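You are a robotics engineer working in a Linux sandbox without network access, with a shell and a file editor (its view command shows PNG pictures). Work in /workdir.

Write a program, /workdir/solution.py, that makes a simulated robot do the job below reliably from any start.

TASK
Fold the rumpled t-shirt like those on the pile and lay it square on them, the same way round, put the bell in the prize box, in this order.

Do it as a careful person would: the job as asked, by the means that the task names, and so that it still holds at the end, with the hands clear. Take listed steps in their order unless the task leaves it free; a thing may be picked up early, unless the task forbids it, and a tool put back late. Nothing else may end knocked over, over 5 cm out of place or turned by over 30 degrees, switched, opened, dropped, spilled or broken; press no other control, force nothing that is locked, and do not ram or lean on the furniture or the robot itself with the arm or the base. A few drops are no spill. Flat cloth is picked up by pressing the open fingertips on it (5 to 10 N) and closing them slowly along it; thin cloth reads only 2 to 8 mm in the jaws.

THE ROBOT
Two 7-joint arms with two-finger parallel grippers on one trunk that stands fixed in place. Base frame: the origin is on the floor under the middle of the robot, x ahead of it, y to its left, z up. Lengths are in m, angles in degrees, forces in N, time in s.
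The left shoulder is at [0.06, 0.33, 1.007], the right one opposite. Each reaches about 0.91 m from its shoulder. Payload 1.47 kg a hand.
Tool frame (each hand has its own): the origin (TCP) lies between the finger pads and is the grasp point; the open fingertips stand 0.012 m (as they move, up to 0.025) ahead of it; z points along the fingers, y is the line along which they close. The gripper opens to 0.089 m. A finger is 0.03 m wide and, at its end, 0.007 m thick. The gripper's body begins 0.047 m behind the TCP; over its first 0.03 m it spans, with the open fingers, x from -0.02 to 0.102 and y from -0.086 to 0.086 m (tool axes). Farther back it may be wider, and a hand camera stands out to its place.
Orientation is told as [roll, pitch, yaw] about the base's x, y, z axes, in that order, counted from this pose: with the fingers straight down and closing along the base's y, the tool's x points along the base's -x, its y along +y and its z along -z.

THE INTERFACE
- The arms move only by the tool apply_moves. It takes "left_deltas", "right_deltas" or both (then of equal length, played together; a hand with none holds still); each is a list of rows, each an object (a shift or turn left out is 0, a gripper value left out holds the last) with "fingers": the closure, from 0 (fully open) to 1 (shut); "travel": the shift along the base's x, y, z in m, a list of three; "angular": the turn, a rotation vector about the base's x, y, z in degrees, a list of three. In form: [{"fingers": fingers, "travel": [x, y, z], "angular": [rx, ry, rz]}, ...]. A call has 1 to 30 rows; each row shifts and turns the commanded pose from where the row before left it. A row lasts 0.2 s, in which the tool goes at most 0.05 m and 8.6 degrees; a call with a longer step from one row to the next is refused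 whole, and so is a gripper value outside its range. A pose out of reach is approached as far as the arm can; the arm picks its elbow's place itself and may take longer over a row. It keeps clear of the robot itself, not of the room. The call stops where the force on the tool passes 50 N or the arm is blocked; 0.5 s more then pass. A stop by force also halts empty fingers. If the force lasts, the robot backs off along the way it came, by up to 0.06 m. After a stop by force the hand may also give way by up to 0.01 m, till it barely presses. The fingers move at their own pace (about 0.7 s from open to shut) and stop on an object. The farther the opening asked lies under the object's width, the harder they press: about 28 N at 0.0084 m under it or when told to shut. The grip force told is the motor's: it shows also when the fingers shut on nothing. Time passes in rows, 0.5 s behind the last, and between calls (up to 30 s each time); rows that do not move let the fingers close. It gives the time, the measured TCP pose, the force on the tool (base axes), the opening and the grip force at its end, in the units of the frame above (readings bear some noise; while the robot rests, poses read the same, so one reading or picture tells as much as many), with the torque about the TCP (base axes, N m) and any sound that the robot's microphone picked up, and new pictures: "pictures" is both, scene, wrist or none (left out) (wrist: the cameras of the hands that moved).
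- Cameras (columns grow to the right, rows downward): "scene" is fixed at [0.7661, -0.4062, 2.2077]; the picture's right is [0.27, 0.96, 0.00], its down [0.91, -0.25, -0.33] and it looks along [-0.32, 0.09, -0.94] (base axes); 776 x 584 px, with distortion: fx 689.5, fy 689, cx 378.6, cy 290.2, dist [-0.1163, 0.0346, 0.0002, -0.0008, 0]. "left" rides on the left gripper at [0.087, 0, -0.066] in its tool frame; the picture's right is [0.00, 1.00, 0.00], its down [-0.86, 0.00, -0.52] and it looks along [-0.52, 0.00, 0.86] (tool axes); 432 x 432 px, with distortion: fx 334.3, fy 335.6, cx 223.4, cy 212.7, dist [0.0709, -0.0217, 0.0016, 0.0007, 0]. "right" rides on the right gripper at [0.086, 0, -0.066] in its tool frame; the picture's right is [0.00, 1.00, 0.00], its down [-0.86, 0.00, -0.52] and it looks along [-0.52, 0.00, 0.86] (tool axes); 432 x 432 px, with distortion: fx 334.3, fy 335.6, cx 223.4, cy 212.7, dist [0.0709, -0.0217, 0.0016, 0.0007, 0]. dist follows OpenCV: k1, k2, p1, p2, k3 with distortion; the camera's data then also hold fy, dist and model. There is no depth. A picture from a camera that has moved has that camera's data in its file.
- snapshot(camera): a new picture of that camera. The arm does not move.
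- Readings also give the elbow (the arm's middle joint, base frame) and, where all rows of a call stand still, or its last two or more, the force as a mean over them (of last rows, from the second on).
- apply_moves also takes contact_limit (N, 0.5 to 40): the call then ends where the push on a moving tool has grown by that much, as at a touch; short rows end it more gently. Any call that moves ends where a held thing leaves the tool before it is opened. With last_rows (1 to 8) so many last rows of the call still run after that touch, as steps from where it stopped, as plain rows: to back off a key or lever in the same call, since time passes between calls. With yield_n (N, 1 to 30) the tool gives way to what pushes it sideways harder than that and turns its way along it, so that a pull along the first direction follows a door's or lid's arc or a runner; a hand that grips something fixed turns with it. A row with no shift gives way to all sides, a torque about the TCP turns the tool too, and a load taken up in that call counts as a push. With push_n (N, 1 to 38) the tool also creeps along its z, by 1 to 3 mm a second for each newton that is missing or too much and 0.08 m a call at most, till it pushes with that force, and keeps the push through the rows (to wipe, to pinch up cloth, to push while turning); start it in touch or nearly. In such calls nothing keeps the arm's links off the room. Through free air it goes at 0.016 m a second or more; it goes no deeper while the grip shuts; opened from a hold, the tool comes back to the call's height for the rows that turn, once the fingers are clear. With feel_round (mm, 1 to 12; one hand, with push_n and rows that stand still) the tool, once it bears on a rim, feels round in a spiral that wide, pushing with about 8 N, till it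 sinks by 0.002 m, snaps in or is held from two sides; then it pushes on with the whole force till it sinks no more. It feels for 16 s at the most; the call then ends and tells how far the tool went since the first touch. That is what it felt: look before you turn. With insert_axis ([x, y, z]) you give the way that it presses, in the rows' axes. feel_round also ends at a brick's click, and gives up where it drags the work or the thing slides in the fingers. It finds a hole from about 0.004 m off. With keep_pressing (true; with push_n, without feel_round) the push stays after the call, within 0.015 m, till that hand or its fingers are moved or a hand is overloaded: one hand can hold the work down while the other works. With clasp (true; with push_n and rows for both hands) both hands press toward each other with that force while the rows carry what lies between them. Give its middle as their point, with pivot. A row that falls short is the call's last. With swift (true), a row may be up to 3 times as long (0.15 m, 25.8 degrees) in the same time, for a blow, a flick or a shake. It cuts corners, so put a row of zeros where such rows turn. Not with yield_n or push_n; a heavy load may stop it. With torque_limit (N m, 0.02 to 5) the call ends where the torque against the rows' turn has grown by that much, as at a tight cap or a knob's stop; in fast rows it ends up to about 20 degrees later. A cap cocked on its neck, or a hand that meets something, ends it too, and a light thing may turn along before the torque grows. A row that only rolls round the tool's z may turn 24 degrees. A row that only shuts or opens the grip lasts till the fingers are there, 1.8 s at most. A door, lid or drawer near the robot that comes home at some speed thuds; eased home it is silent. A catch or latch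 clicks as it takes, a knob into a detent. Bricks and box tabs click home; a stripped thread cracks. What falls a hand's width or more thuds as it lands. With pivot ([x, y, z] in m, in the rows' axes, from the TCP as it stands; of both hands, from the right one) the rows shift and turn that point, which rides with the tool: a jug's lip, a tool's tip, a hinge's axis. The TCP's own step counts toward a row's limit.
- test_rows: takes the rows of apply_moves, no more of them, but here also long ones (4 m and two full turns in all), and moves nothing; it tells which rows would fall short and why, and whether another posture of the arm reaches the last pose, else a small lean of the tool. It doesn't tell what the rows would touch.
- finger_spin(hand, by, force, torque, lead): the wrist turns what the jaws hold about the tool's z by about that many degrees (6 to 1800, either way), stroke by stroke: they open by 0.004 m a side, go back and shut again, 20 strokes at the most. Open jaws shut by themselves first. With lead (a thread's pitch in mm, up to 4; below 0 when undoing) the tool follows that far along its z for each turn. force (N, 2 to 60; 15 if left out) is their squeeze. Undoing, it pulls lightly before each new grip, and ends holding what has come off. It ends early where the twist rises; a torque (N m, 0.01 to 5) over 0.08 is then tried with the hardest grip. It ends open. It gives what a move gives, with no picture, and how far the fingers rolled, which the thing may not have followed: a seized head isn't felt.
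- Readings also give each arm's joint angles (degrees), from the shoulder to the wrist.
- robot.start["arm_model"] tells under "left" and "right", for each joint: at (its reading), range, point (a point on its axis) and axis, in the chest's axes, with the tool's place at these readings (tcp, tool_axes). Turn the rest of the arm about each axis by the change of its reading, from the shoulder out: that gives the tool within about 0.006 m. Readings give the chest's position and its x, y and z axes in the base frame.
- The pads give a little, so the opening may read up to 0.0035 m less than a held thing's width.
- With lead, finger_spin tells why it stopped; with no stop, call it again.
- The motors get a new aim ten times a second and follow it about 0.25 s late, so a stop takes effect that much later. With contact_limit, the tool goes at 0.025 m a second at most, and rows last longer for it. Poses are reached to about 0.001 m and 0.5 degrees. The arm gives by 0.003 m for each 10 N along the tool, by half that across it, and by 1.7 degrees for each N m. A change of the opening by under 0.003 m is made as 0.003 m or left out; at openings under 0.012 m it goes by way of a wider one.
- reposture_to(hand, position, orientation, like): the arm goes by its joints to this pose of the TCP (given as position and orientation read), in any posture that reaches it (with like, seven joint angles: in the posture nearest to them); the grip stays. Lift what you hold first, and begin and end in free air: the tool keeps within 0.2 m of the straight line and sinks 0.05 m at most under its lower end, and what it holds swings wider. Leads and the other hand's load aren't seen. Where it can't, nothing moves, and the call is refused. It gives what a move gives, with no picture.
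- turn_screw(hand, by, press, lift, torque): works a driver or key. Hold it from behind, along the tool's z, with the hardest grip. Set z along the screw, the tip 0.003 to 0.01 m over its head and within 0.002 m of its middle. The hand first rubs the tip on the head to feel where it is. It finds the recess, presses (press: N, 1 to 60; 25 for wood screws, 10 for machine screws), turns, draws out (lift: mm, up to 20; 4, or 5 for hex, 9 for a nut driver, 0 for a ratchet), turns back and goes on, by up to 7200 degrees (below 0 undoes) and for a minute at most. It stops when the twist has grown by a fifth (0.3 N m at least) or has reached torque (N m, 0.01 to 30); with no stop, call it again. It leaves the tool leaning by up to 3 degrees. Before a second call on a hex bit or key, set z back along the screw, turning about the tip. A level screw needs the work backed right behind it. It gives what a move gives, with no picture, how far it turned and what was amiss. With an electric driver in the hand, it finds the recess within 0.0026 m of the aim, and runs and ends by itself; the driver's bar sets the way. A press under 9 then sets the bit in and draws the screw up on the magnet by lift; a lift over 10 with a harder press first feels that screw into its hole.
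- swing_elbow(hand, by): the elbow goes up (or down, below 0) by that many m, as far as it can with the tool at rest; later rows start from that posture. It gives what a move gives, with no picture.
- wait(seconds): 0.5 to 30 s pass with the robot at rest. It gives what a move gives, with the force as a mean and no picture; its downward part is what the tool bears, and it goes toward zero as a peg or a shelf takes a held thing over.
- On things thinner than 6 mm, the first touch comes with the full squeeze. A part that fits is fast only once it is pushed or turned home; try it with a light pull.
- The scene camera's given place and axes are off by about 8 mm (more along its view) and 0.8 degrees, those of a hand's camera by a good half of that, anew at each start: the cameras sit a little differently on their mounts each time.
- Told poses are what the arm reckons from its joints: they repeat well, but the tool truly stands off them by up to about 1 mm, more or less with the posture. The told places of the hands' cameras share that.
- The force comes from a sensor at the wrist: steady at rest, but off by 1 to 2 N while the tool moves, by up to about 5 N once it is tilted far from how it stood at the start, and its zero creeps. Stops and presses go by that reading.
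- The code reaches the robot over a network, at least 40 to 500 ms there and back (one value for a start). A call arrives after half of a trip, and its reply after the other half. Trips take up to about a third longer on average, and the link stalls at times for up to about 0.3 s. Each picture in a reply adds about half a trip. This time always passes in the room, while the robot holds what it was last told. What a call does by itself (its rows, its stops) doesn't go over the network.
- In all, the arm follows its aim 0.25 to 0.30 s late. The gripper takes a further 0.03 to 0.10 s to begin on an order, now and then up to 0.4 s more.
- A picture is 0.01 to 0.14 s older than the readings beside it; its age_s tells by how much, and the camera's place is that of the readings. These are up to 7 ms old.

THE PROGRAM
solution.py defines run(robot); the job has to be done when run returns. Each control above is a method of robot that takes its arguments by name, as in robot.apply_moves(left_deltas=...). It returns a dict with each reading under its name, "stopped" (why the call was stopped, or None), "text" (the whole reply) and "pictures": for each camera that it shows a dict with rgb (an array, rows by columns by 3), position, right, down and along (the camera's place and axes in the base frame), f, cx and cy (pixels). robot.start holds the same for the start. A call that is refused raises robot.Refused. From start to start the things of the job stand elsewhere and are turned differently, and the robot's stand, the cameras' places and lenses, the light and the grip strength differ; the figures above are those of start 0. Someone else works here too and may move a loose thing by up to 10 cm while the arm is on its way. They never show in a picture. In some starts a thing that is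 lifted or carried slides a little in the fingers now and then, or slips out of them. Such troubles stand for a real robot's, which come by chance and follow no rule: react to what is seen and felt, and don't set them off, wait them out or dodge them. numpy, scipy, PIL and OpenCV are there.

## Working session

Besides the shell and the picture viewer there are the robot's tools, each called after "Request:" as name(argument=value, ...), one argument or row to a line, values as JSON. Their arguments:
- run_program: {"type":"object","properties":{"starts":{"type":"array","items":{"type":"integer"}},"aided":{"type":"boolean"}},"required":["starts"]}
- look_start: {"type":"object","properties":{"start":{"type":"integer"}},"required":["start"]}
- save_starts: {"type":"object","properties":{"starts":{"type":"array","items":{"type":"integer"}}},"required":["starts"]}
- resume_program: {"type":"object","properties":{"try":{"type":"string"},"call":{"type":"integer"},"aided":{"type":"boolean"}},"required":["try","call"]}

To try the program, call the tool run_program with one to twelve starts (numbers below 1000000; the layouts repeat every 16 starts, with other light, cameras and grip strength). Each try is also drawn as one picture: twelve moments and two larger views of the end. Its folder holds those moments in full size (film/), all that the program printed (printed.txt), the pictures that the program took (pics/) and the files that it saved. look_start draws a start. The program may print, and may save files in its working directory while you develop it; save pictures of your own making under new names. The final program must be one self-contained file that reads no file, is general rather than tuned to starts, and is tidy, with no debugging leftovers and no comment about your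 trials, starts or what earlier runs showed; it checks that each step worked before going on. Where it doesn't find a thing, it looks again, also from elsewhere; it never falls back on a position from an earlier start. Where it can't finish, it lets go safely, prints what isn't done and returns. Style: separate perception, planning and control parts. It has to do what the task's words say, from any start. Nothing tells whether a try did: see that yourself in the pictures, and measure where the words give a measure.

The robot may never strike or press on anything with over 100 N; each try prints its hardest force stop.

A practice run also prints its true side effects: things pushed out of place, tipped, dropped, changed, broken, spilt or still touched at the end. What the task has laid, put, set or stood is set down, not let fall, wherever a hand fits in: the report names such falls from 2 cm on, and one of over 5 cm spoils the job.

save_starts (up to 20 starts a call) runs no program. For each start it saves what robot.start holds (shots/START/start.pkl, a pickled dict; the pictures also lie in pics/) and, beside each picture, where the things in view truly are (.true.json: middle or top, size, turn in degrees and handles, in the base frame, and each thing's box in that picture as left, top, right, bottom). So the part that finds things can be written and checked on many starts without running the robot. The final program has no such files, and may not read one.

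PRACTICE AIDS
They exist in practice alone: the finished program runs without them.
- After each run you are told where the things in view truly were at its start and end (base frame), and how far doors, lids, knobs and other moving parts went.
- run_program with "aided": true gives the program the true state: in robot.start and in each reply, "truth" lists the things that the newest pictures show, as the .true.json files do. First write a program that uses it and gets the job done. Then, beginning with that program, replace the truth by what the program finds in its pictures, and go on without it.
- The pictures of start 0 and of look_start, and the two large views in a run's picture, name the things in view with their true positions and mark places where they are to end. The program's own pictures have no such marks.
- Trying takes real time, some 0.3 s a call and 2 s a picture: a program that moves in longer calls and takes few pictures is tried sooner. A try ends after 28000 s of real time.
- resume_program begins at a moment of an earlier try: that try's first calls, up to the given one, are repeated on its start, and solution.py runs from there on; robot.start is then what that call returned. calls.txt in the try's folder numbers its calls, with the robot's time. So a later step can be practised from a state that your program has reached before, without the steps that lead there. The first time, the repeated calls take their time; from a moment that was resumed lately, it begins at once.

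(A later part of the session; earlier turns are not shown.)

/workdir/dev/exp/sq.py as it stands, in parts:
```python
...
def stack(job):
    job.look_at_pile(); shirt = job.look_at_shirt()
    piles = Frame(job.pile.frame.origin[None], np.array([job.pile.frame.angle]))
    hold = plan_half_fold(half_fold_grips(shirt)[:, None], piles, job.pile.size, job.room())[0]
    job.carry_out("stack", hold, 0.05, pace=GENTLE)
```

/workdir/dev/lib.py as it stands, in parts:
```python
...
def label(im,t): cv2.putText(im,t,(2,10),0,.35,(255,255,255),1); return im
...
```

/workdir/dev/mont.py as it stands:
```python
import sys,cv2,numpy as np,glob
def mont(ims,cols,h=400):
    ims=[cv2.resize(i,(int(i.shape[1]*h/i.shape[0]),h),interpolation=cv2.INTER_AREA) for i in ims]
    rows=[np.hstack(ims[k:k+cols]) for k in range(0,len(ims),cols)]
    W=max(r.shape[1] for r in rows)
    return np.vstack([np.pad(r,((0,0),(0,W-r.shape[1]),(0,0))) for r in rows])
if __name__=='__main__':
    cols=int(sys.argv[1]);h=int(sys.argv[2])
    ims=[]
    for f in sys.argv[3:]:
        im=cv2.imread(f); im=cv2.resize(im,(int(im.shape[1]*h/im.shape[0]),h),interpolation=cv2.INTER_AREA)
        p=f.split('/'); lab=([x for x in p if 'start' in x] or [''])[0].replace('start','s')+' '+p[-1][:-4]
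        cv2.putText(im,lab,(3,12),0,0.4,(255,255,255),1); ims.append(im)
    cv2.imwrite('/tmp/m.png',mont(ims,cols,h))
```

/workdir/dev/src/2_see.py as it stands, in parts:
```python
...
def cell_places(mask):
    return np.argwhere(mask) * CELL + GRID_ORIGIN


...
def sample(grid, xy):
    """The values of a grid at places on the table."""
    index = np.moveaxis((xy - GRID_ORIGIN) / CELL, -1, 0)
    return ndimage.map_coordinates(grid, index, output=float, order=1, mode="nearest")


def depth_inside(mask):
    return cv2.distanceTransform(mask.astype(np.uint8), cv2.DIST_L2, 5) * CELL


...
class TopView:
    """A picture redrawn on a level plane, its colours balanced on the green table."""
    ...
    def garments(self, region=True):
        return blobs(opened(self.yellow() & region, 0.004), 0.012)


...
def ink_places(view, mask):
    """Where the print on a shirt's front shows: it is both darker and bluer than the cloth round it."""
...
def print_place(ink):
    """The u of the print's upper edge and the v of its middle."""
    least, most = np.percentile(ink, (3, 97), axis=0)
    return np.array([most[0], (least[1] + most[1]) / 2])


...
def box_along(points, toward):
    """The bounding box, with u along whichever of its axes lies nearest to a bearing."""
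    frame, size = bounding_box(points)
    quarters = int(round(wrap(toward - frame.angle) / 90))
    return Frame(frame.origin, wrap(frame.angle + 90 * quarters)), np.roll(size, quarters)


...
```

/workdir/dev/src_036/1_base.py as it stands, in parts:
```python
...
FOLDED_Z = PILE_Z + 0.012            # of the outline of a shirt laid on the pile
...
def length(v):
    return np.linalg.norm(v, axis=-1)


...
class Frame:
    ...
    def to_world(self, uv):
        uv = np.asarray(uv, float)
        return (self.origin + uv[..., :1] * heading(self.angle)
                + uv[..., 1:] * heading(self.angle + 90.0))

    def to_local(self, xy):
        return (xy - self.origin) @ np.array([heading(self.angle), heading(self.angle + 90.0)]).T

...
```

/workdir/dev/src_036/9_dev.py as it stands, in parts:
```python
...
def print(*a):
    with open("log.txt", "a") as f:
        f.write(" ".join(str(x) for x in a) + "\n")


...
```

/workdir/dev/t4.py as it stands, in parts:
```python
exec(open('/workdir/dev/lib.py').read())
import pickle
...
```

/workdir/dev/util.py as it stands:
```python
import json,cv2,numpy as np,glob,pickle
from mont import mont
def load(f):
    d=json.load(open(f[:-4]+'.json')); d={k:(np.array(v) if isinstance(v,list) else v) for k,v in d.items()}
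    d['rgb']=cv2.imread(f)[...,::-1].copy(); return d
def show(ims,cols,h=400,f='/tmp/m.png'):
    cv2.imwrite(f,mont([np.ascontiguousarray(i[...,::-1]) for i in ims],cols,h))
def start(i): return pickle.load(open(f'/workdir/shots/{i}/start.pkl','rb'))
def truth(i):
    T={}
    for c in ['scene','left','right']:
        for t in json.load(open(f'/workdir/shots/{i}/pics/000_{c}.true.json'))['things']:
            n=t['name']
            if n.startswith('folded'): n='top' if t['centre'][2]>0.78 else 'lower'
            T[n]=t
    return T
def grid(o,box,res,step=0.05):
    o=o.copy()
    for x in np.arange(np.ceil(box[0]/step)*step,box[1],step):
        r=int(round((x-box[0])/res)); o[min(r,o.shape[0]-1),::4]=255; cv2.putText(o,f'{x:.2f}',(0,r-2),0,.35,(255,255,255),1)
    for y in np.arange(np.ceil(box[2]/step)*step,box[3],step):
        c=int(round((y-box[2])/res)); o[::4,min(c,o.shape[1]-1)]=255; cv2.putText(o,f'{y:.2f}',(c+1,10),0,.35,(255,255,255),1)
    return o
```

```bash
cd /workdir/dev; cat src/3_plan.py
```

```text
# ----------------------------------------------------------------------------
# Planning
# ----------------------------------------------------------------------------

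TRAVEL_Z = TABLE_Z + 0.17
OUT_OF_REACH = 500.0                 # stands in for the tilt where none would do
PLEAT = 0.018                        # cloth drawn in from either side by a pinch on a fold line
EDGE_BITE = 0.016                    # from the hem or the shoulder to such a pinch
HALF_FOLD_SPANS = (0.08, 0.092)      # between the fingertips at the last pinch, and on the pile
CLOSE_LEAN = 22.0                    # that makes room for hands so close together
GRADUAL_RISE = ((0.0, 0.0), (0.2, 0.4), (0.47, 0.8), (0.74, 1.0))     # shares of the way and of the height
STRAIGHT_RISE = ((0.0, 0.0), (0.0, 0.9), (0.35, 1.0), (0.7, 1.0))
CREASE_ENDS = (0.008, 0.456)         # u of the hands along a taut side fold
COLLAR_BEARING = -45.0               # of a flat shirt that lies handy for folding
NUDGE_OPENING = 0.05                 # of the fingers that square the shirt up
GRASP_GAP = 0.004                    # of the fingertips above what the bell stands on
LEFT_AND_RIGHT = np.array([0.5, -0.5])
DEBUG = {}  # DEV


def raised(pose):
    return np.r_[pose[:2], max(pose[2], TRAVEL_Z), pose[3:]]


def park_pose(hand):
    facing = 65.0 * SIDE[hand]
    return make_pose(SHOULDER[hand] + at_height(0.4 * heading(facing), 0.07), facing)


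def nearer_hand(place):
    return "left" if place[1] > 0 else "right"


def look_pose(hand, place, height, turn=0.0):
    """The pose from which the hand's camera looks straight down with the place in view."""
    facing = outward(hand, place)
    radius = np.clip(length(place - SHOULDER[hand][:2]) - 0.12 * height, 0.42, 0.56)
    eye = at_height(SHOULDER[hand][:2] + radius * heading(facing), TABLE_Z + height)
    pose = make_pose(eye, facing + turn, CAMERA_LEAN)
    pose[:3] -= tool_axes(pose) @ CAMERA_IN_HAND
    return pose


def reach_cone(hand, tip):
    """The way from the shoulder to the tip, and the least and greatest angle of the fingers to it."""
    offset = tip - SHOULDER[hand]
    distance, link = length(offset), np.hypot(WRIST_BEHIND, WRIST_ASIDE)
    near, far = ((distance ** 2 + link ** 2 - limit ** 2) / (2 * distance * link) for limit in WRIST_RANGE)
    bend = np.arctan2(WRIST_ASIDE, WRIST_BEHIND)
    least, most = (np.where(cos < 1, bend + np.arccos(np.clip(cos, -1, 1)), 0.0) for cos in (near, far))
    return unit(offset), least, most


def tilted_into_reach(hand, poses):
    """The poses, tilted as little as their reach asks for, and by how many degrees."""
    way, least, most = reach_cone(hand, poses[..., :3])
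    fingers = tool_axes(poses)[..., 2]
    cos = np.sum(fingers * way, axis=-1)
    angle = np.clip(np.arccos(np.clip(cos, -1, 1)), least, most)
    new = way * np.cos(angle)[..., None] + unit(fingers - way * cos[..., None]) * np.sin(angle)[..., None]
    ahead, aside = (np.sum(new[..., :2] * heading(poses[..., 3] + turn), axis=-1) for turn in (0, 90))
    lean, roll = np.degrees([np.arcsin(np.clip(ahead, -1, 1)), np.arctan2(aside, -new[..., 2])])
    tilt = np.degrees(np.arccos(np.clip(np.sum(new * fingers, axis=-1), -1, 1)))
    return make_pose(poses, poses[..., 3], lean, roll), np.where(most > 0, tilt, OUT_OF_REACH)


def leant_into_reach(hand, poses):
    """As tilted_into_reach, but so that the two fingertips stay level."""
    way, least, most = reach_cone(hand, poses[..., None, :3])
    leans = np.arange(-CLOSE_LEAN, 43.0, 2.0)
    fingers = at_height(heading(poses[..., 3:4]) * np.sin(np.radians(leans))[:, None], -np.cos(np.radians(leans)))
    angle = np.arccos(np.clip(np.sum(fingers * way, axis=-1), -1, 1))
    lacking = np.abs(angle - np.clip(angle, least, most))
    tilt = np.where(lacking > 0, OUT_OF_REACH * (1 + lacking), np.abs(leans - poses[..., 4:5]))
    return make_pose(poses, poses[..., 3], leans[tilt.argmin(axis=-1)]), tilt.min(axis=-1)


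def arm_balls(hand, poses):
    """The centres of balls that stand for the hand, its camera, the wrist and the arm."""
    in_hand = np.array([(0, 0, -0.09), (0.06, 0, -0.1), (0, 0, -0.18), (0, 0, -WRIST_BEHIND)])
    axes = tool_axes(poses)
    balls = poses[..., None, :3] + in_hand @ np.swapaxes(axes, -1, -2)
    back, fingers = SHOULDER[hand] - balls[..., -1, :], axes[..., 2]
    wrist = balls[..., -1, :] + WRIST_ASIDE * unit(back - fingers * np.sum(back * fingers, -1, keepdims=True))
    rise = np.sqrt(np.maximum(0.325 ** 2 - length(wrist - SHOULDER[hand]) ** 2 / 4, 0))
    elbow = (wrist + SHOULDER[hand]) / 2 + vector(0, 0, rise)
    forearm = np.linspace(wrist, elbow, 3, endpoint=False, axis=-2)
    upper_arm = np.linspace(elbow, SHOULDER[hand], 3, axis=-2)
    return np.concatenate([balls, forearm, upper_arm], axis=-2).astype(np.float32)


def crowding(left_balls, right_balls):
    """The cost of the two arms coming close to each other."""
    radii = np.array([0.03, 0.03, 0.042, 0.05, 0.055, 0.05, 0.045, 0.055, 0.06, 0.08], np.float32)
    gaps = length(left_balls[..., :, None, :] - right_balls[..., None, :, :]) - radii[:, None] - radii
    return (np.maximum(0.045 - gaps.min(axis=(-1, -2)), 0) / 0.013) ** 2


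def grazing(room, poses):
    """The cost of the fingers or the gripper's body coming near things as high as the pile."""
    half = np.array([(0.015, 0.037, -0.01), (-0.015, 0.037, -0.01), (0, 0.06, -0.04), (0.102, 0.03, -0.066)])
    points = poses[..., None, :3] + np.r_[half, half * [1, -1, 1]] @ np.swapaxes(tool_axes(poses), -1, -2)
    gaps = np.maximum(sample(room.for_hands, points[..., :2]), points[..., 2] - PILE_Z)
    return (np.maximum(0.01 - gaps.min(axis=-1), 0) / 0.004) ** 2


@dataclass
class Style:
    """How the hands are held in one kind of lift."""
    twists: tuple = (0, 180)         # of the camera from the line between the hands; these pinch along it
    lean: float = 0.0                # of the wrists away from each other
    leeway: float = 45.0             # by which the lean may well differ
    splay: float = 0.0               # further lean after the pinch; with None the hands straighten up
    trail: tuple = (0,)              # tilt of the fingers away from the robot, step by step


SPREADING = Style(twists=(0, 60, 120, 180, 240, 300), splay=None)
CREASING = Style()
STACKING = Style(lean=CLOSE_LEAN, leeway=8.0, splay=5.0, trail=(0, 0, 20, 38, 52, 50, 45, 40, 40))


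@dataclass
class Hold:
    """The poses of the hands from the pinch to letting go, for one or many candidates."""
    tracks: dict
    cost: np.ndarray

    def __getitem__(self, index):
        return Hold({hand: track[index] for hand, track in self.tracks.items()}, self.cost[index])


def orient_hand(hand, tips, facing, style, along, room):
    """A hand's poses along tracks of its tips, and what they cost."""
    facing = np.unwrap(facing, period=360)
    facing = facing - 360 * np.round((facing - outward(hand, tips)).mean(axis=-1, keepdims=True) / 360)
    inward = along * SIDE[hand]
    wanted = make_pose(tips, facing, inward * style.lean, np.multiply(style.trail, along))
    pinch, pinch_tilt = leant_into_reach(hand, wanted[:, :1])
    farther = tips[:, 0] + 0.02 * unit(tips[:, 0] - SHOULDER[hand])
    barely_reached = leant_into_reach(hand, make_pose(farther, facing[:, 0]))[1] >= OUT_OF_REACH
    if style.splay is not None:
        wanted[..., 4] = pinch[..., 4] + inward * style.splay
    carried, tilt = tilted_into_reach(hand, wanted[:, 1:])
    wound = np.abs(facing - outward(hand, tips)).max(axis=-1)
    end, end_axes = carried[:, -1], tool_axes(carried[:, -1])
    camera_low = np.maximum(TABLE_Z + 0.065 - end[:, 2] - end_axes[:, 2] @ CAMERA_IN_HAND, 0) / 0.002
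    wrist_low = np.maximum(TABLE_Z + 0.19 - end[:, 2] + end_axes[:, 2, 2] * WRIST_BEHIND, 0) / 0.005
    near_trunk = (np.maximum(0.21 - tips[..., 0].min(axis=-1), 0) / 0.02) ** 2
    cost = ((pinch_tilt[:, 0] / style.leeway) ** 2 + (tilt.max(axis=-1) / 70) ** 2 + (tilt[:, -1] / 35) ** 2
            + (wound / FACING_RANGE) ** 12 + 2.0 * barely_reached + camera_low + wrist_low + near_trunk
            + grazing(room, pinch[:, 0]) + grazing(room, end))
    return np.concatenate([pinch, carried], axis=1), cost


def plan_hold(tips, style, room, extra=0.0, hands=HANDS):
    """The best poses for tracks of fingertips, given as (hand, candidate, step, xyz).

    The extra cost of each candidate is added to that of its poses.
    """
    line = bearing(tips[1] - tips[0]) if len(hands) == 2 else outward(*hands, *tips)
    options = {hand: [] for hand in hands}
    for (hand, track), twist in itertools.product(zip(hands, tips), style.twists):
        along = np.cos(np.radians(twist))
        poses, cost = orient_hand(hand, track, line + twist, style, along, room)
        options[hand].append((poses, cost + 0.3 * (1 - along ** 2), arm_balls(hand, poses)))
    pairings = list(itertools.product(*options.values()))
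    costs = np.array([sum(option[1] for option in pairing) for pairing in pairings])
    if len(hands) == 2:
        costs += [crowding(one[2], other[2]).max(axis=-1) for one, other in pairings]
    best, each = costs.argmin(axis=0), np.arange(costs.shape[1])
    return Hold({hand: np.array([pairing[i][0] for pairing in pairings])[best, each]
                 for i, hand in enumerate(hands)}, costs.min(axis=0) + extra)


def covering_points(corners, spacing=0.04):
    """Points along an outline, and along a smaller copy inside it."""
    corners = np.asarray(corners, float)
    rim = np.concatenate([np.linspace(a, b, int(length(b - a) / spacing) + 1, endpoint=False)
                          for a, b in zip(corners, np.roll(corners, -1, axis=0))])
    return np.r_[rim, (rim[::2] + rim.mean(axis=0)) / 2]


def cramping(room, sites, corners):
    """The cost of an outline, laid at each site, coming near things or the table's edge."""
    gaps = sample(room.for_cloth, sites[:, None].to_world(covering_points(corners)))
    return (np.maximum(0.025 - gaps.min(axis=-1), 0) / 0.02) ** 3


def likely_sites(cost_of, grips, angles, count):
    """For each angle, so many sites that cost little and have each set of grips in reach; and their costs."""
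    places = np.mgrid[0.24:0.9:0.02, -0.6:0.7:0.02].reshape(2, -1).T
    origins, costs = [], []
    for angle in angles:
        sites = Frame(places, np.full(len(places), angle))
        cost = cost_of(sites)
        best = np.argsort(cost + sum(straining(sites.to_world(each[:, None])) for each in grips))[:count]
        origins.append(places[best])
        costs.append(cost[best])
    return Frame(np.concatenate(origins), np.repeat(angles, count)), np.concatenate(costs)


def straining(places):
    """A rough cost of reaching one or two places, whichever hand takes which."""
    return np.min([sum((length(place - SHOULDER[hand][:2]) / 0.75) ** 10 for hand, place in zip(hands, places))
                   for hands in itertools.permutations(HANDS, len(places))], axis=0)


def off_middle(sites, uv):
    """A slight cost that keeps the work where both hands reach it easily."""
    return (length(sites.to_world(uv) - [0.5, 0.0]) / 0.3) ** 2


def part_way(start, end, share):
    """The places of the hands on their way. Two turn about their middle without crossing the arms."""
    before, after = start - start.mean(axis=0), end - end.mean(axis=0)
    own_side = np.array([[90.0], [-90.0]])[:len(start)]
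    first, last = wrap(bearing(before) - own_side), wrap(bearing(after) - own_side)
    radius = length(before) + share * (length(after) - length(before))
    middle = (start + share * (end - start)).mean(axis=0)
    return middle + radius[..., None] * heading(own_side + first + share * (last - first))


def at_span(places, span):
    """The places of the hands, moved toward or from their middle until they are so far apart."""
    middle = np.mean(places, axis=0)
    return middle + unit(places - middle) * span / 2


def table_landing(hang, drag):
    """The way down for cloth that hangs so far below the hands, as (back from its end, z)."""
    return [(hang + drag, TABLE_Z + hang + 0.02), (0.045, TABLE_Z + 0.04), (0.0, TABLE_Z + 0.012)]


def laying_tracks(grips, ends, way, landing, level=TABLE_Z, rise=GRADUAL_RISE):
    """Fingertip places that lift cloth at the grips and lay it down trailing behind the hands.

    Grips and ends are given as (hand, candidate, xy), the result as (hand, candidate, step, xyz).
    """
    down = [at_height(ends - back * way, z) for back, z in landing]
    up = [at_height(part_way(grips, down[0][..., :2], share), level + lifted * (landing[0][1] - level))
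          for share, lifted in rise]
    return np.stack(up + down, axis=-2)


def cheapest(holds):
    return min((hold[hold.cost.argmin()] for hold in holds), key=lambda hold: hold.cost)


def turned_from(wanted):
    return lambda sites: np.abs(wrap(sites.angle - wanted)) / 45


def plan_lay(grips, ends, outline, drawback, room, level=TABLE_Z):
    """Hang the shirt from one or two grips and lay it on free table.

    The ends are the grips' places in the outline that it will have. The drawback
    tells how unhandy each site is for the step that follows.
    """
    grips, ends, outline = (np.array(points, float) for points in (grips, ends, outline))
    way, line = ends[0] - outline.mean(axis=0), unit(ends[-1] - ends[0])
    way = unit(way - line * (way @ line))
    landing = table_landing(((ends[0] - outline) @ way).max(), 0.065)

    def cost_of(sites):
        gap = sample(room.for_hands, sites.to_world(ends[:, None] + 0.02 * way)).min(axis=0)
        return (cramping(room, sites, outline) + (np.maximum(0.075 - gap, 0) / 0.015) ** 2
                + off_middle(sites, outline.mean(axis=0)))

    def hold(hands, order):
        tracks = laying_tracks(grips[::order, None], sites.to_world(ends[::order, None]),
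                               heading(sites.angle + bearing(way)), landing, level)
        tracks[:, :, :-2] = at_span(tracks[:, :, :-2], length(grips[-1] - grips[0]))
        return plan_hold(tracks, SPREADING, room, cost, hands)

    sites, cost = likely_sites(cost_of, [ends], np.arange(-180.0, 180.0, 15.0), 60)
    cost += drawback(sites)
    if len(grips) == 1:
        return cheapest(hold([hand], 1) for hand in HANDS)
    return cheapest(hold(HANDS, order) for order in (1, -1))


def plan_by_one_end(grip, room, level=TABLE_Z):
    strand = [(0.02, 0.1), (-0.48, 0.14), (-0.56, 0.0), (-0.48, -0.14), (0.02, -0.1)]
    return plan_lay([grip], [(0, 0)], strand, turned_from(-90), room, level)


def plan_off_pile(view, pile, room, attempt):
    """Take a badly laid shirt off the pile: by a part on the table if there is one, else from the top."""
    cloth = garment_near(view, pile.frame.origin)
    on_table = depth_inside(cloth & ~grown(pile.board_mask(), 0.025))
    if on_table.max() > 0.012 and attempt % 2 == 0:
        return plan_by_one_end(cell_places(on_table == on_table.max())[0], room)
    spot = [(0.0, 0.0), (0.07, 0.06), (0.07, -0.06), (-0.07, 0.06), (-0.07, -0.06)][attempt % 5]
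    return plan_by_one_end(pile.frame.to_world(spot), room, PILE_Z + 0.008)


def plan_by_two_ends(shirt, tips, room):
    grips = sorted((shirt.bite(tip, 0.022) for tip in tips), key=lambda grip: -grip[1])
    drape = [(0.02, 0.28), (-0.1, 0.26), (-0.37, 0.17), (-0.37, -0.17), (-0.1, -0.26), (0.02, -0.28)]
    return plan_lay(grips, [(0, 0.265), (0, -0.265)], drape, turned_from(0), room)


def plan_by_hem(shirt, room):
    def drawback(sites):
        lines = [sites.to_world(vector((0.0, 0.47), side * STRIP_WIDTH / 2)[::order, None])
                 for side in (1, -1) for order in (1, -1)]
        lifts = [np.stack([at_height(line, TABLE_Z + up) for up in (0.0, 0.1)], axis=-2) for line in lines]
        return turned_from(COLLAR_BEARING)(sites) + np.min([plan_hold(lift, CREASING, room).cost for lift in lifts], 0)

    frame = Frame(shirt.hem.mean(axis=0), bearing(shirt.hem[1] - shirt.hem[0]) + 90)
    lower = shirt.points[frame.to_local(shirt.points)[:, 0] < 0.1]
    grips = [shirt.bite(lower[(frame.to_local(lower) @ (-1, side)).argmax()], 0.03) for side in (1, -1)]
    return plan_lay(grips, [(0.015, 0.16), (0.015, -0.16)], SHIRT_OUTLINE, drawback, room)


def first_crease_grips(shirt, side):
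    """Where to pinch a flat shirt for a side fold: at the hem and at the shoulder."""
    hem_v = shirt.side_line(side, 0.05, 0.2)(0.03) - side * (BODY_HALF_WIDTH - STRIP_WIDTHS[0] / 2)
    return crease_grips(shirt, hem_v, shirt.collar_v() + side * STRIP_WIDTHS[1] / 2)


def second_crease_grips(shirt):
    """Where to pinch for the other side fold, going by the first one and by the collar."""
    side = -shirt.folded[0]
    fold = shirt.side_line(-side, 0.03, 0.42)
    hem_v, shoulder_v = fold(CREASE_ENDS) + side * STRIP_WIDTHS
    return crease_grips(shirt, hem_v, (shoulder_v + shirt.collar_v() + side * STRIP_WIDTHS[1] / 2) / 2)


def crease_grips(shirt, hem_v, shoulder_v):
    return shirt.frame.to_world([(shirt.ends_at(hem_v)[0] + EDGE_BITE, hem_v),
                                 (shirt.ends_at(shoulder_v)[1] - EDGE_BITE, shoulder_v)])


def half_fold_grips(shirt):
    """Where to pinch the strip for the last fold, which leaves the hem hidden under the shoulders."""
    u = (shirt.ends_at(0.0)[0] + shirt.local[:, 0].max()) / 2 - 0.005
    middle = (shirt.side_line(1, 0.03, 0.42) + shirt.side_line(-1, 0.03, 0.42)) / 2
    across = Frame(np.array([u, middle(u)]), np.degrees(middle[1]))
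    return shirt.frame.to_world(across.to_world(vector(0, LEFT_AND_RIGHT * HALF_FOLD_SPANS[0])))


def plan_second_crease(grips, out, room):
    """Lift the open side by its fold line until the flap hangs free, and lay it back taut."""
    steps = [(0.0, 0.0, 0.0), (0.135 + PLEAT, 0.155, 0.02), (0.035 + PLEAT, 0.031, 0.025), (PLEAT, 0.009, 0.025)]
    tips = [at_height(at_span(grips, length(grips[1] - grips[0])[:, None] + stretch) - inward * out, TABLE_Z + up)
            for inward, up, stretch in steps]
    return plan_hold(np.stack(tips, axis=-2), CREASING, room)


def plan_half_fold(grips, piles, size, room):
    """Lift the strip by its middle, hang its ends over the pile's far edge and draw the fold to the near one."""
    far = size[0] - 0.012
    ends = vector(size[0] / 2 - far, LEFT_AND_RIGHT * HALF_FOLD_SPANS[1])
    landing = np.array([(far + 0.035, 0.26), (far + 0.02, 0.215), (far - 0.08, 0.185), (0.045, 0.048), (0.0, 0.02)])
    tracks = laying_tracks(grips, piles.to_world(ends[:, None]), -heading(piles.angle), landing + (0, PILE_Z),
                           rise=STRAIGHT_RISE)
    return plan_hold(tracks, STACKING, room)


def plan_pile_shift(pile):
    """How far along y the pile has to slide for both hands to work over it, with some reach to spare."""
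    side = np.sign(pile.frame.origin[1])
    shifts = -side * np.r_[0, np.arange(0.04, 0.7, 0.02)]
    piles = Frame(pile.frame.origin + vector(0.01, shifts + 0.02 * side), pile.frame.angle + 0 * shifts)
    grips = vector(0.5, LEFT_AND_RIGHT[:, None] * HALF_FOLD_SPANS[0])
    cost = plan_half_fold(grips, piles, pile.size, Room(np.ones(GRID_SHAPE, bool))).cost
    return shifts[np.argmin(cost + 10.0 * np.abs(shifts) + 0.3 * (shifts != 0))]


def plan_first_crease(shirt, side, pile, room):
    """Fold one side under, laying the shirt where the later folds can be made too."""
    slid = vector(0, plan_pile_shift(pile))
    board = pile.board.to_world(rectangle(pile.board_size))
    room_left = Room(room.free & ~hull_of(cell_mask(board) | cell_mask(board + slid)))
    half = STRIP_WIDTH / 2
    spread = np.r_[SHIRT_HALF[:7] * [1, -side], [(0.48, side * half), (0, side * half)]]
    folds = [vector(CREASE_ENDS, side * (half - PLEAT)), vector(CREASE_ENDS, -side * half),
             vector(0.23, LEFT_AND_RIGHT * HALF_FOLD_SPANS[0])]

    def cost_of(sites):
        gap = sample(room.for_hands, sites.to_world(folds[0][:, None] + (0, side * 0.04))).min(axis=0)
        return (cramping(room, sites, spread) + cramping(room_left, sites, rectangle((0.49, 0.22)) + [0.24, 0])
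                + (np.maximum(0.05 - gap, 0) / 0.012) ** 2 + 0.5 * off_middle(sites, (0.24, 0)))

    sites, cost = likely_sites(cost_of, folds, np.arange(-90.0, 91.0, 10.0), 100)
    ends, second, last = (sites.to_world(places[:, None]) for places in folds)
    way = heading(sites.angle + side * 90)
    piles = Frame(pile.frame.origin + slid + 0 * sites.origin, pile.frame.angle + 0 * sites.angle)
    c0 = cost  # DEV
    cost = cost + np.min([plan_second_crease(second[::order], -way, room).cost for order in (1, -1)], axis=0)
    c2 = cost - c0  # DEV
    cost = cost + plan_half_fold(last, piles, pile.size, room_left).cost
    grips = first_crease_grips(shirt, side)[:, None]
    tracks = [laying_tracks(grips[::order], ends[::order], way, table_landing(0.34, 0.035)) for order in (1, -1)]
    hs = [plan_hold(each, CREASING, room, cost) for each in tracks]; h = min(hs, key=lambda h: h.cost.min()); b = h.cost.argmin(); DEBUG[side] = dict(total=h.cost[b], site=sites[b], slid=slid, costs=[c0[b], h.cost[b] - cost[b], c2[b], (cost - c0 - c2)[b]], holds=(h[b], cheapest(plan_second_crease(second[::o, b:b + 1], -way[b:b + 1], room) for o in (1, -1)), plan_half_fold(last[:, b:b + 1], piles[b:b + 1], pile.size, room_left)[0])); return h[b]  # DEV
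    return cheapest(plan_hold(each, CREASING, room, cost) for each in tracks)


def next_step(shirt, done):
    """What to do with the shirt as it lies, given the steps that led to this.

    Each hanging lets other corners drop out: one end shows a second, two ends
    show the sleeves, and the sleeves show the hem, by which it hangs flat.
    """
    last = done[-1] if done else None
    lately = list(itertools.takewhile(lambda step: step != "by one end", reversed(done)))
    folds = len(shirt.folded) if shirt.face_up and shirt.match > 0.87 else 0
    choices = [("stack", folds == 2 and last in ("second side", "stack") and shirt.is_even_strip()),
               ("second side", folds == 1 and last in ("first side", "second side")),
               ("first side", shirt.lies_flat() and shirt.face_up),
               ("by one end", shirt.lies_flat()),
               ("by the hem", shirt.hem is not None),
               ("by the sleeves", last == "by two ends" and shirt.sleeve_tips() is not None),
               ("by two ends", last == "by one end" or shirt.area > 0.115)]
    return next((step for step, fits in choices if fits and lately.count(step) < 3), "by one end")


def plan_slide(pile, shift):
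    """A hand, and its poses before and after pushing the board's edge with the open fingertips."""
    hand = nearer_hand(pile.board.origin)
    facing = wrap(2 * pile.board.angle) / 2 - 90 * np.sign(shift)
    touch = pile.board.origin + (pile.board_size[1] / 2 + 0.013) * heading(facing)
    tips = np.array([touch + 0.015 * heading(facing), touch + (0, shift / 4), touch + (0, shift),
                     touch + (0, shift) + 0.025 * heading(facing)])
    poses, _ = leant_into_reach(hand, make_pose(at_height(tips, TABLE_Z + 0.006), facing, -10.0))
    poses[:, :3] += tip_setback(FULL_OPENING) * tool_axes(poses)[:, :, 2]
    return hand, poses


def plan_nudge(pile, side, beyond):
    """A hand, and its poses that stroke an overhanging shoulder up the pile's side and onto its top."""
    edge = pile.size[1] / 2 + FINGER_WIDTH / 2
    v, up = np.array([(beyond + 0.016, -0.01), (0.008, -0.01), (0.008, 0.007), (-0.014, 0.005), (0.015, 0.009)]).T
    tips = at_height(pile.frame.to_world(vector(0.07, side * (edge + v))), PILE_Z + up)
    hand = nearer_hand(tips[0])
    poses, tilt = tilted_into_reach(hand, make_pose(tips, pile.frame.angle + 90 * SIDE[hand]))
    poses[:, 2] += NUDGE_OPENING / 2 * np.sin(np.radians(tilt)) - tip_setback(NUDGE_OPENING)
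    return hand, poses


def plan_bell_grasp(hand, view, bell, boards):
    """The grasp whose fingers come down beside the dome, clear of its lever, the box and the boards' edges."""
    on_board = sample(signed_depth(boards), bell[None])[0] > -0.004
    in_the_way = (3.0 * grown(opened(view.at(RIM_Z).blue(), 0.006), 0.004) + 1.0 * bell_colours(view)[1]
                  + 3.0 * (not on_board) * grown(boards, 0.005))
    turns, shifts = np.mgrid[-100:101:5, -0.006:0.007:0.003].reshape(2, -1)
    grasps = Frame(bell + shifts[:, None] * heading(outward(hand, bell) + turns), outward(hand, bell) + turns)
    finger = covering_points(rectangle((0.032, 0.022)) + [0, BELL_RADIUS + 0.014], 0.004)
    blocked = sample(in_the_way, grasps[:, None].to_world(np.r_[finger, -finger])).mean(axis=1)
    best = grasps[np.argmin(blocked + np.abs(turns) / 3000 + 10 * np.abs(shifts))]
    return make_pose(at_height(best.origin, (BOARD_Z if on_board else TABLE_Z) + GRASP_GAP), best.angle)


def plan_box_place(hand, view, box):
    """The pose over the box's floor farthest from its walls and contents, the fingers across the box."""
    frame, size = box
    room = depth_inside(cell_mask(frame.to_world(rectangle(size))) & ~view.red())
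    place = cell_places(room > room.max() - 0.003).mean(axis=0)
    facing = outward(hand, place) + wrap(2 * (frame.angle - outward(hand, place))) / 2
    return make_pose(at_height(place, BOARD_Z), facing)
```

```bash
cd /workdir/dev; cat > vdata.py <<'E'
exec(open('/workdir/dev/lib.py').read())
import json,pickle
from multiprocessing import Pool
def num(f): return int(os.path.basename(f).split('_')[0])
def files():
    out=[]
    for d in sorted(glob.glob('/workdir/runs/0[23]*_start*')):
        P=[f for f in sorted(glob.glob(d+'/pics/*.png'),key=num) if num(f)>0]
        r=int(os.path.basename(d)[:3])
        if r<24: continue
        if os.path.exists(d+'/log.txt'):
            k=-1; got=[]
            for l in open(d+'/log.txt'):
                if '] snapshot' in l: k+=1
                if l.startswith('VERDICT') and P[k] not in got: got.append(P[k])
            out+=got
        else:
            k=[i for i,f in enumerate(P) if 'scene' not in f and abs(json.load(open(f[:-4]+'.json'))['position'][2]-1.083)<.006]
            if k: out.append([f for f in P[:k[0]] if 'scene' not in f][-1])
    return out+['/workdir/runs/036_start133/pics/161_right.png','/workdir/runs/036_start133/pics/168_right.png']
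def one(f):
    v=TopView(load(f),FOLDED_Z); m=min(v.garments(),key=lambda m:length(cell_places(m).mean(0)-v.eye[:2]-[.07,0])); p=cell_places(m)
    F,s=box_along(p,0); ink=F.to_local(ink_places(v,m))
    uv=np.moveaxis(np.mgrid[.15:-.15:-.002,.15:-.15:-.002],0,-1); w=F.to_world(uv)
    return dict(f=f[14:],F=(F.origin,F.angle),size=s,ink=ink,rgb=np.stack([sample(v.rgb[...,c],w) for c in range(3)],-1).astype(np.float32),mask=sample(m.astype(float),w)>.5)
if __name__=='__main__':
    Fs=files(); print(len(Fs)); pickle.dump(Pool(2).map(one,Fs),open('/tmp/vdata.pkl','wb'))
E
time python3 vdata.py; cat > t5.py <<'E'
exec(open('/workdir/dev/lib.py').read())
import pickle
from mont import mont
D=pickle.load(open('/tmp/vdata.pkl','rb'))
ims=[]
for i,d in enumerate(D):
    ink=d['ink']; b=ink[(ink[:,0]>-.075)&(ink[:,0]<.03)]
    w=np.ptp(np.percentile(b[:,1],[1,99]))*1000 if len(b) else 0
    im=np.clip(d['rgb']*200/np.median(d['rgb'][...,0][d['mask']]),0,255).astype(np.uint8)
    ims.append(label(im,f"{i} {d['f'].split('/')[0].replace('_start','s')} {w:.0f}"))
cv2.imwrite('/tmp/m.png',mont(ims,12,150)[...,::-1])
E
python3 t5.py
```

```text
137
real	0m27.268s
user	0m37.954s
sys	0m4.085s
```

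View /tmp/m.png

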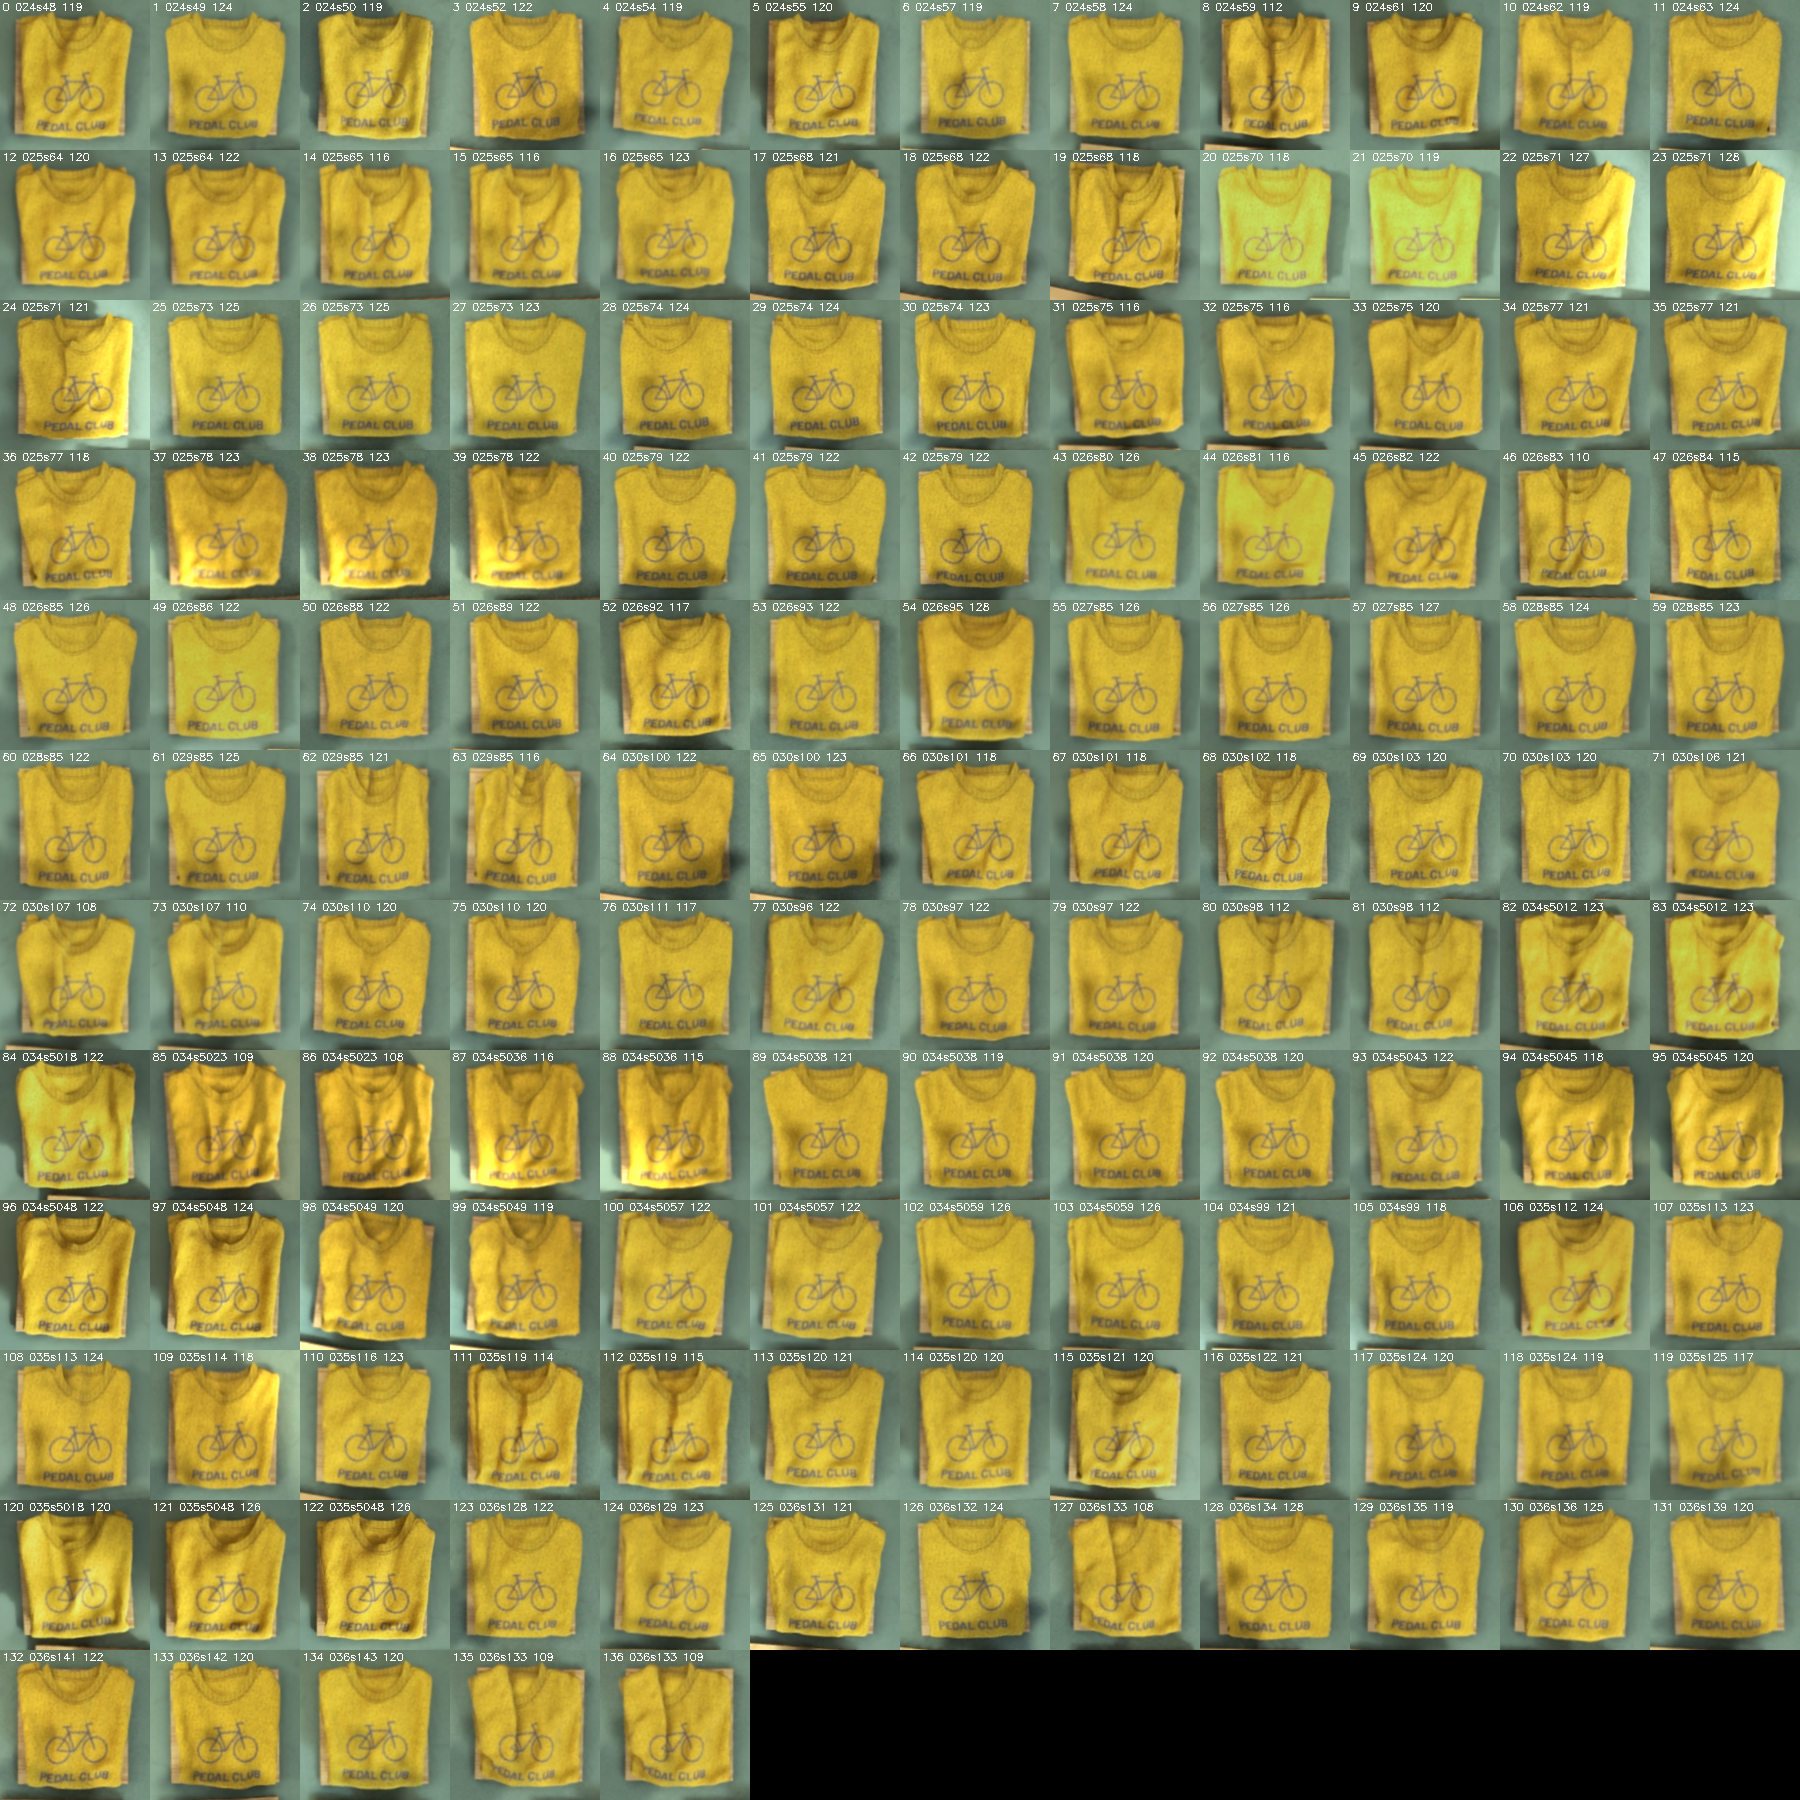

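```bash
cd /workdir/dev; cat > t6.py <<'E'
exec(open('/workdir/dev/lib.py').read())
import pickle
from mont import mont
D=pickle.load(open('/tmp/vdata.pkl','rb'))
out=[]
U,V=np.mgrid[.15:-.15:-.002,.15:-.15:-.002]
for i,d in enumerate(D):
    ink=d['ink']; top=print_place(ink)[0]
    b=ink[(ink[:,0]>top-.07)&(ink[:,0]<top-.02)]
    w=np.ptp(np.percentile(b[:,1],[1,99]))*1000
    L=ndimage.gaussian_filter(np.log(d['rgb'][...,0]),(3,1))
    val=ndimage.grey_closing(L,(1,13))-L
    reg=(U>top+.005)&(U<top+.085)&(depth_inside(d['mask'])>.02)
    c=np.mean((val*reg).max(1)[reg.any(1)])
    im=np.clip(d['rgb']*200/np.median(d['rgb'][...,0][d['mask']]),0,255).astype(np.uint8)
    out.append((c,w,label(cv2.resize(im,(225,225),interpolation=cv2.INTER_CUBIC),f"{i} {d['f'].split('/')[0].replace('_start','s')} {w:.0f} c{c:.3f}")))
print(np.sort([o[0] for o in out]).round(2)); print(np.sort([o[1] for o in out]).round())
A=sorted(out,key=lambda o:-o[0])[:32]; B=sorted(out,key=lambda o:o[1])[:24]
cv2.imwrite('/tmp/m.png',mont([o[2] for o in A+B],8,225)[...,::-1])
E
python3 t6.py; for d in ../runs/025_* ../runs/034_start5038; do echo $d $(grep -c . $d/calls.txt) $(grep '^   hold' $d/log.txt | awk '{print $2$3$4}' | sed 's/[0-9.{].*//' | tr '\n' ' '); done
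```

```text
[0.01 0.01 0.03 0.03 0.04 0.04 0.04 0.04 0.04 0.04 0.04 0.04 0.04 0.04 0.04 0.04 0.04 0.05 0.05 0.05 0.05 0.05 0.05 0.05 0.05 0.05 0.05 0.05 0.05 0.05 0.05 0.05 0.05
 0.05 0.05 0.05 0.05 0.05 0.05 0.06 0.06 0.06 0.06 0.06 0.06 0.06 0.06 0.06 0.06 0.06 0.06 0.06 0.07 0.07 0.07 0.07 0.07 0.07 0.07 0.07 0.07 0.07 0.07 0.07 0.07 0.08
 0.08 0.08 0.08 0.08 0.08 0.08 0.08 0.08 0.08 0.08 0.08 0.08 0.08 0.08 0.08 0.08 0.08 0.09 0.09 0.09 0.09 0.09 0.1  0.1  0.1  0.11 0.11 0.11 0.11 0.11 0.11 0.12 0.12
 0.12 0.13 0.13 0.13 0.13 0.13 0.13 0.14 0.14 0.14 0.14 0.15 0.15 0.15 0.15 0.15 0.15 0.15 0.15 0.15 0.16 0.17 0.17 0.17 0.17 0.17 0.2  0.2  0.2  0.2  0.21 0.21 0.21
 0.22 0.23 0.24 0.25 0.34]
[ 99.  99. 108. 110. 110. 110. 110. 110. 112. 112. 114. 114. 115. 116. 116. 116. 116. 116. 116. 116. 117. 118. 118. 118. 118. 118. 118. 118. 118. 119. 119. 119. 119.
 119. 120. 120. 120. 120. 120. 120. 120. 120. 120. 120. 120. 120. 120. 120. 120. 120. 120. 121. 121. 121. 121. 121. 122. 122. 122. 122. 122. 122. 122. 122. 122. 122.
 122. 122. 122. 122. 122. 122. 122. 122. 122. 122. 122. 122. 122. 122. 122. 123. 123. 123. 123. 123. 123. 123. 124. 124. 124. 124. 124. 124. 124. 124. 124. 124. 124.
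 124. 124. 124. 124. 124. 124. 124. 124. 124. 124. 124. 124. 124. 124. 124. 124. 125. 125. 125. 126. 126. 126. 126. 126. 126. 126. 126. 126. 126. 127. 127. 127. 127.
 128. 128. 128. 128. 130.]
../runs/025_start64 386 byoneend bytwoends bythesleeves bythehem firstside secondside stack offthepile byoneend bytwoends bythesleeves bythehem byoneend bytwoends byoneend bytwoends bythesleeves bythehem byoneend bytwoends byoneend bytwoends bythehem
../runs/025_start65 346 byoneend bytwoends bythesleeves bythehem firstside secondside stack offthepile byoneend bytwoends bythesleeves bythehem byoneend bytwoends bythesleeves bythehem firstside secondside stack
../runs/025_start66 262 byoneend bytwoends bythesleeves bythehem firstside secondside byoneend bytwoends byoneend bytwoends bythehem byoneend bytwoends byoneend bytwoends byoneend
../runs/025_start68 325 byoneend bytwoends bythehem firstside secondside stack offthepile byoneend bytwoends bythesleeves bythehem byoneend bytwoends bythesleeves bytwoends byoneend bytwoends firstside secondside stack
../runs/025_start70 377 byoneend bytwoends bythesleeves bythehem firstside secondside stack offthepile byoneend bytwoends byoneend bytwoends byoneend bytwoends byoneend bytwoends bythehem byoneend bytwoends bythesleeves bythehem firstside secondside
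../runs/025_start71 349 byoneend bytwoends bythesleeves bythehem firstside secondside stack offthepile byoneend bytwoends bythesleeves bythehem byoneend bytwoends bythesleeves bythehem firstside secondside stack
../runs/025_start73 346 byoneend bytwoends bythesleeves bythehem firstside secondside stack offthepile byoneend bytwoends bythesleeves bytwoends bythesleeves bythehem byoneend bytwoends bythesleeves bythehem firstside secondside stack
../runs/025_start74 344 byoneend bytwoends bythesleeves bythehem firstside secondside stack offthepile byoneend bytwoends bythesleeves bythehem byoneend bytwoends bythesleeves bythehem firstside secondside stack
../runs/025_start75 292 byoneend bytwoends bythesleeves bythehem firstside secondside stack offthepile byoneend bytwoends bythesleeves bythehem firstside secondside stack
../runs/025_start77 396 byoneend bytwoends bythesleeves bythehem firstside secondside stack offthepile byoneend bytwoends byoneend bytwoends byoneend bytwoends bythesleeves bythehem byoneend bytwoends bythesleeves bythehem firstside secondside stack
../runs/025_start78 358 byoneend bytwoends bythehem firstside secondside stack offthepile byoneend bytwoends bythesleeves bytwoends bythesleeves bythehem byoneend bytwoends bythesleeves bythehem firstside secondside stack
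../runs/025_start79 445 byoneend bytwoends bythesleeves bythehem firstside secondside stack offthepile byoneend bytwoends byoneend bytwoends bythesleeves bythehem byoneend bytwoends bythesleeves bythehem firstside secondside stack
../runs/034_start5038 169 byoneend bytwoends bythehem firstside secondside stack
```

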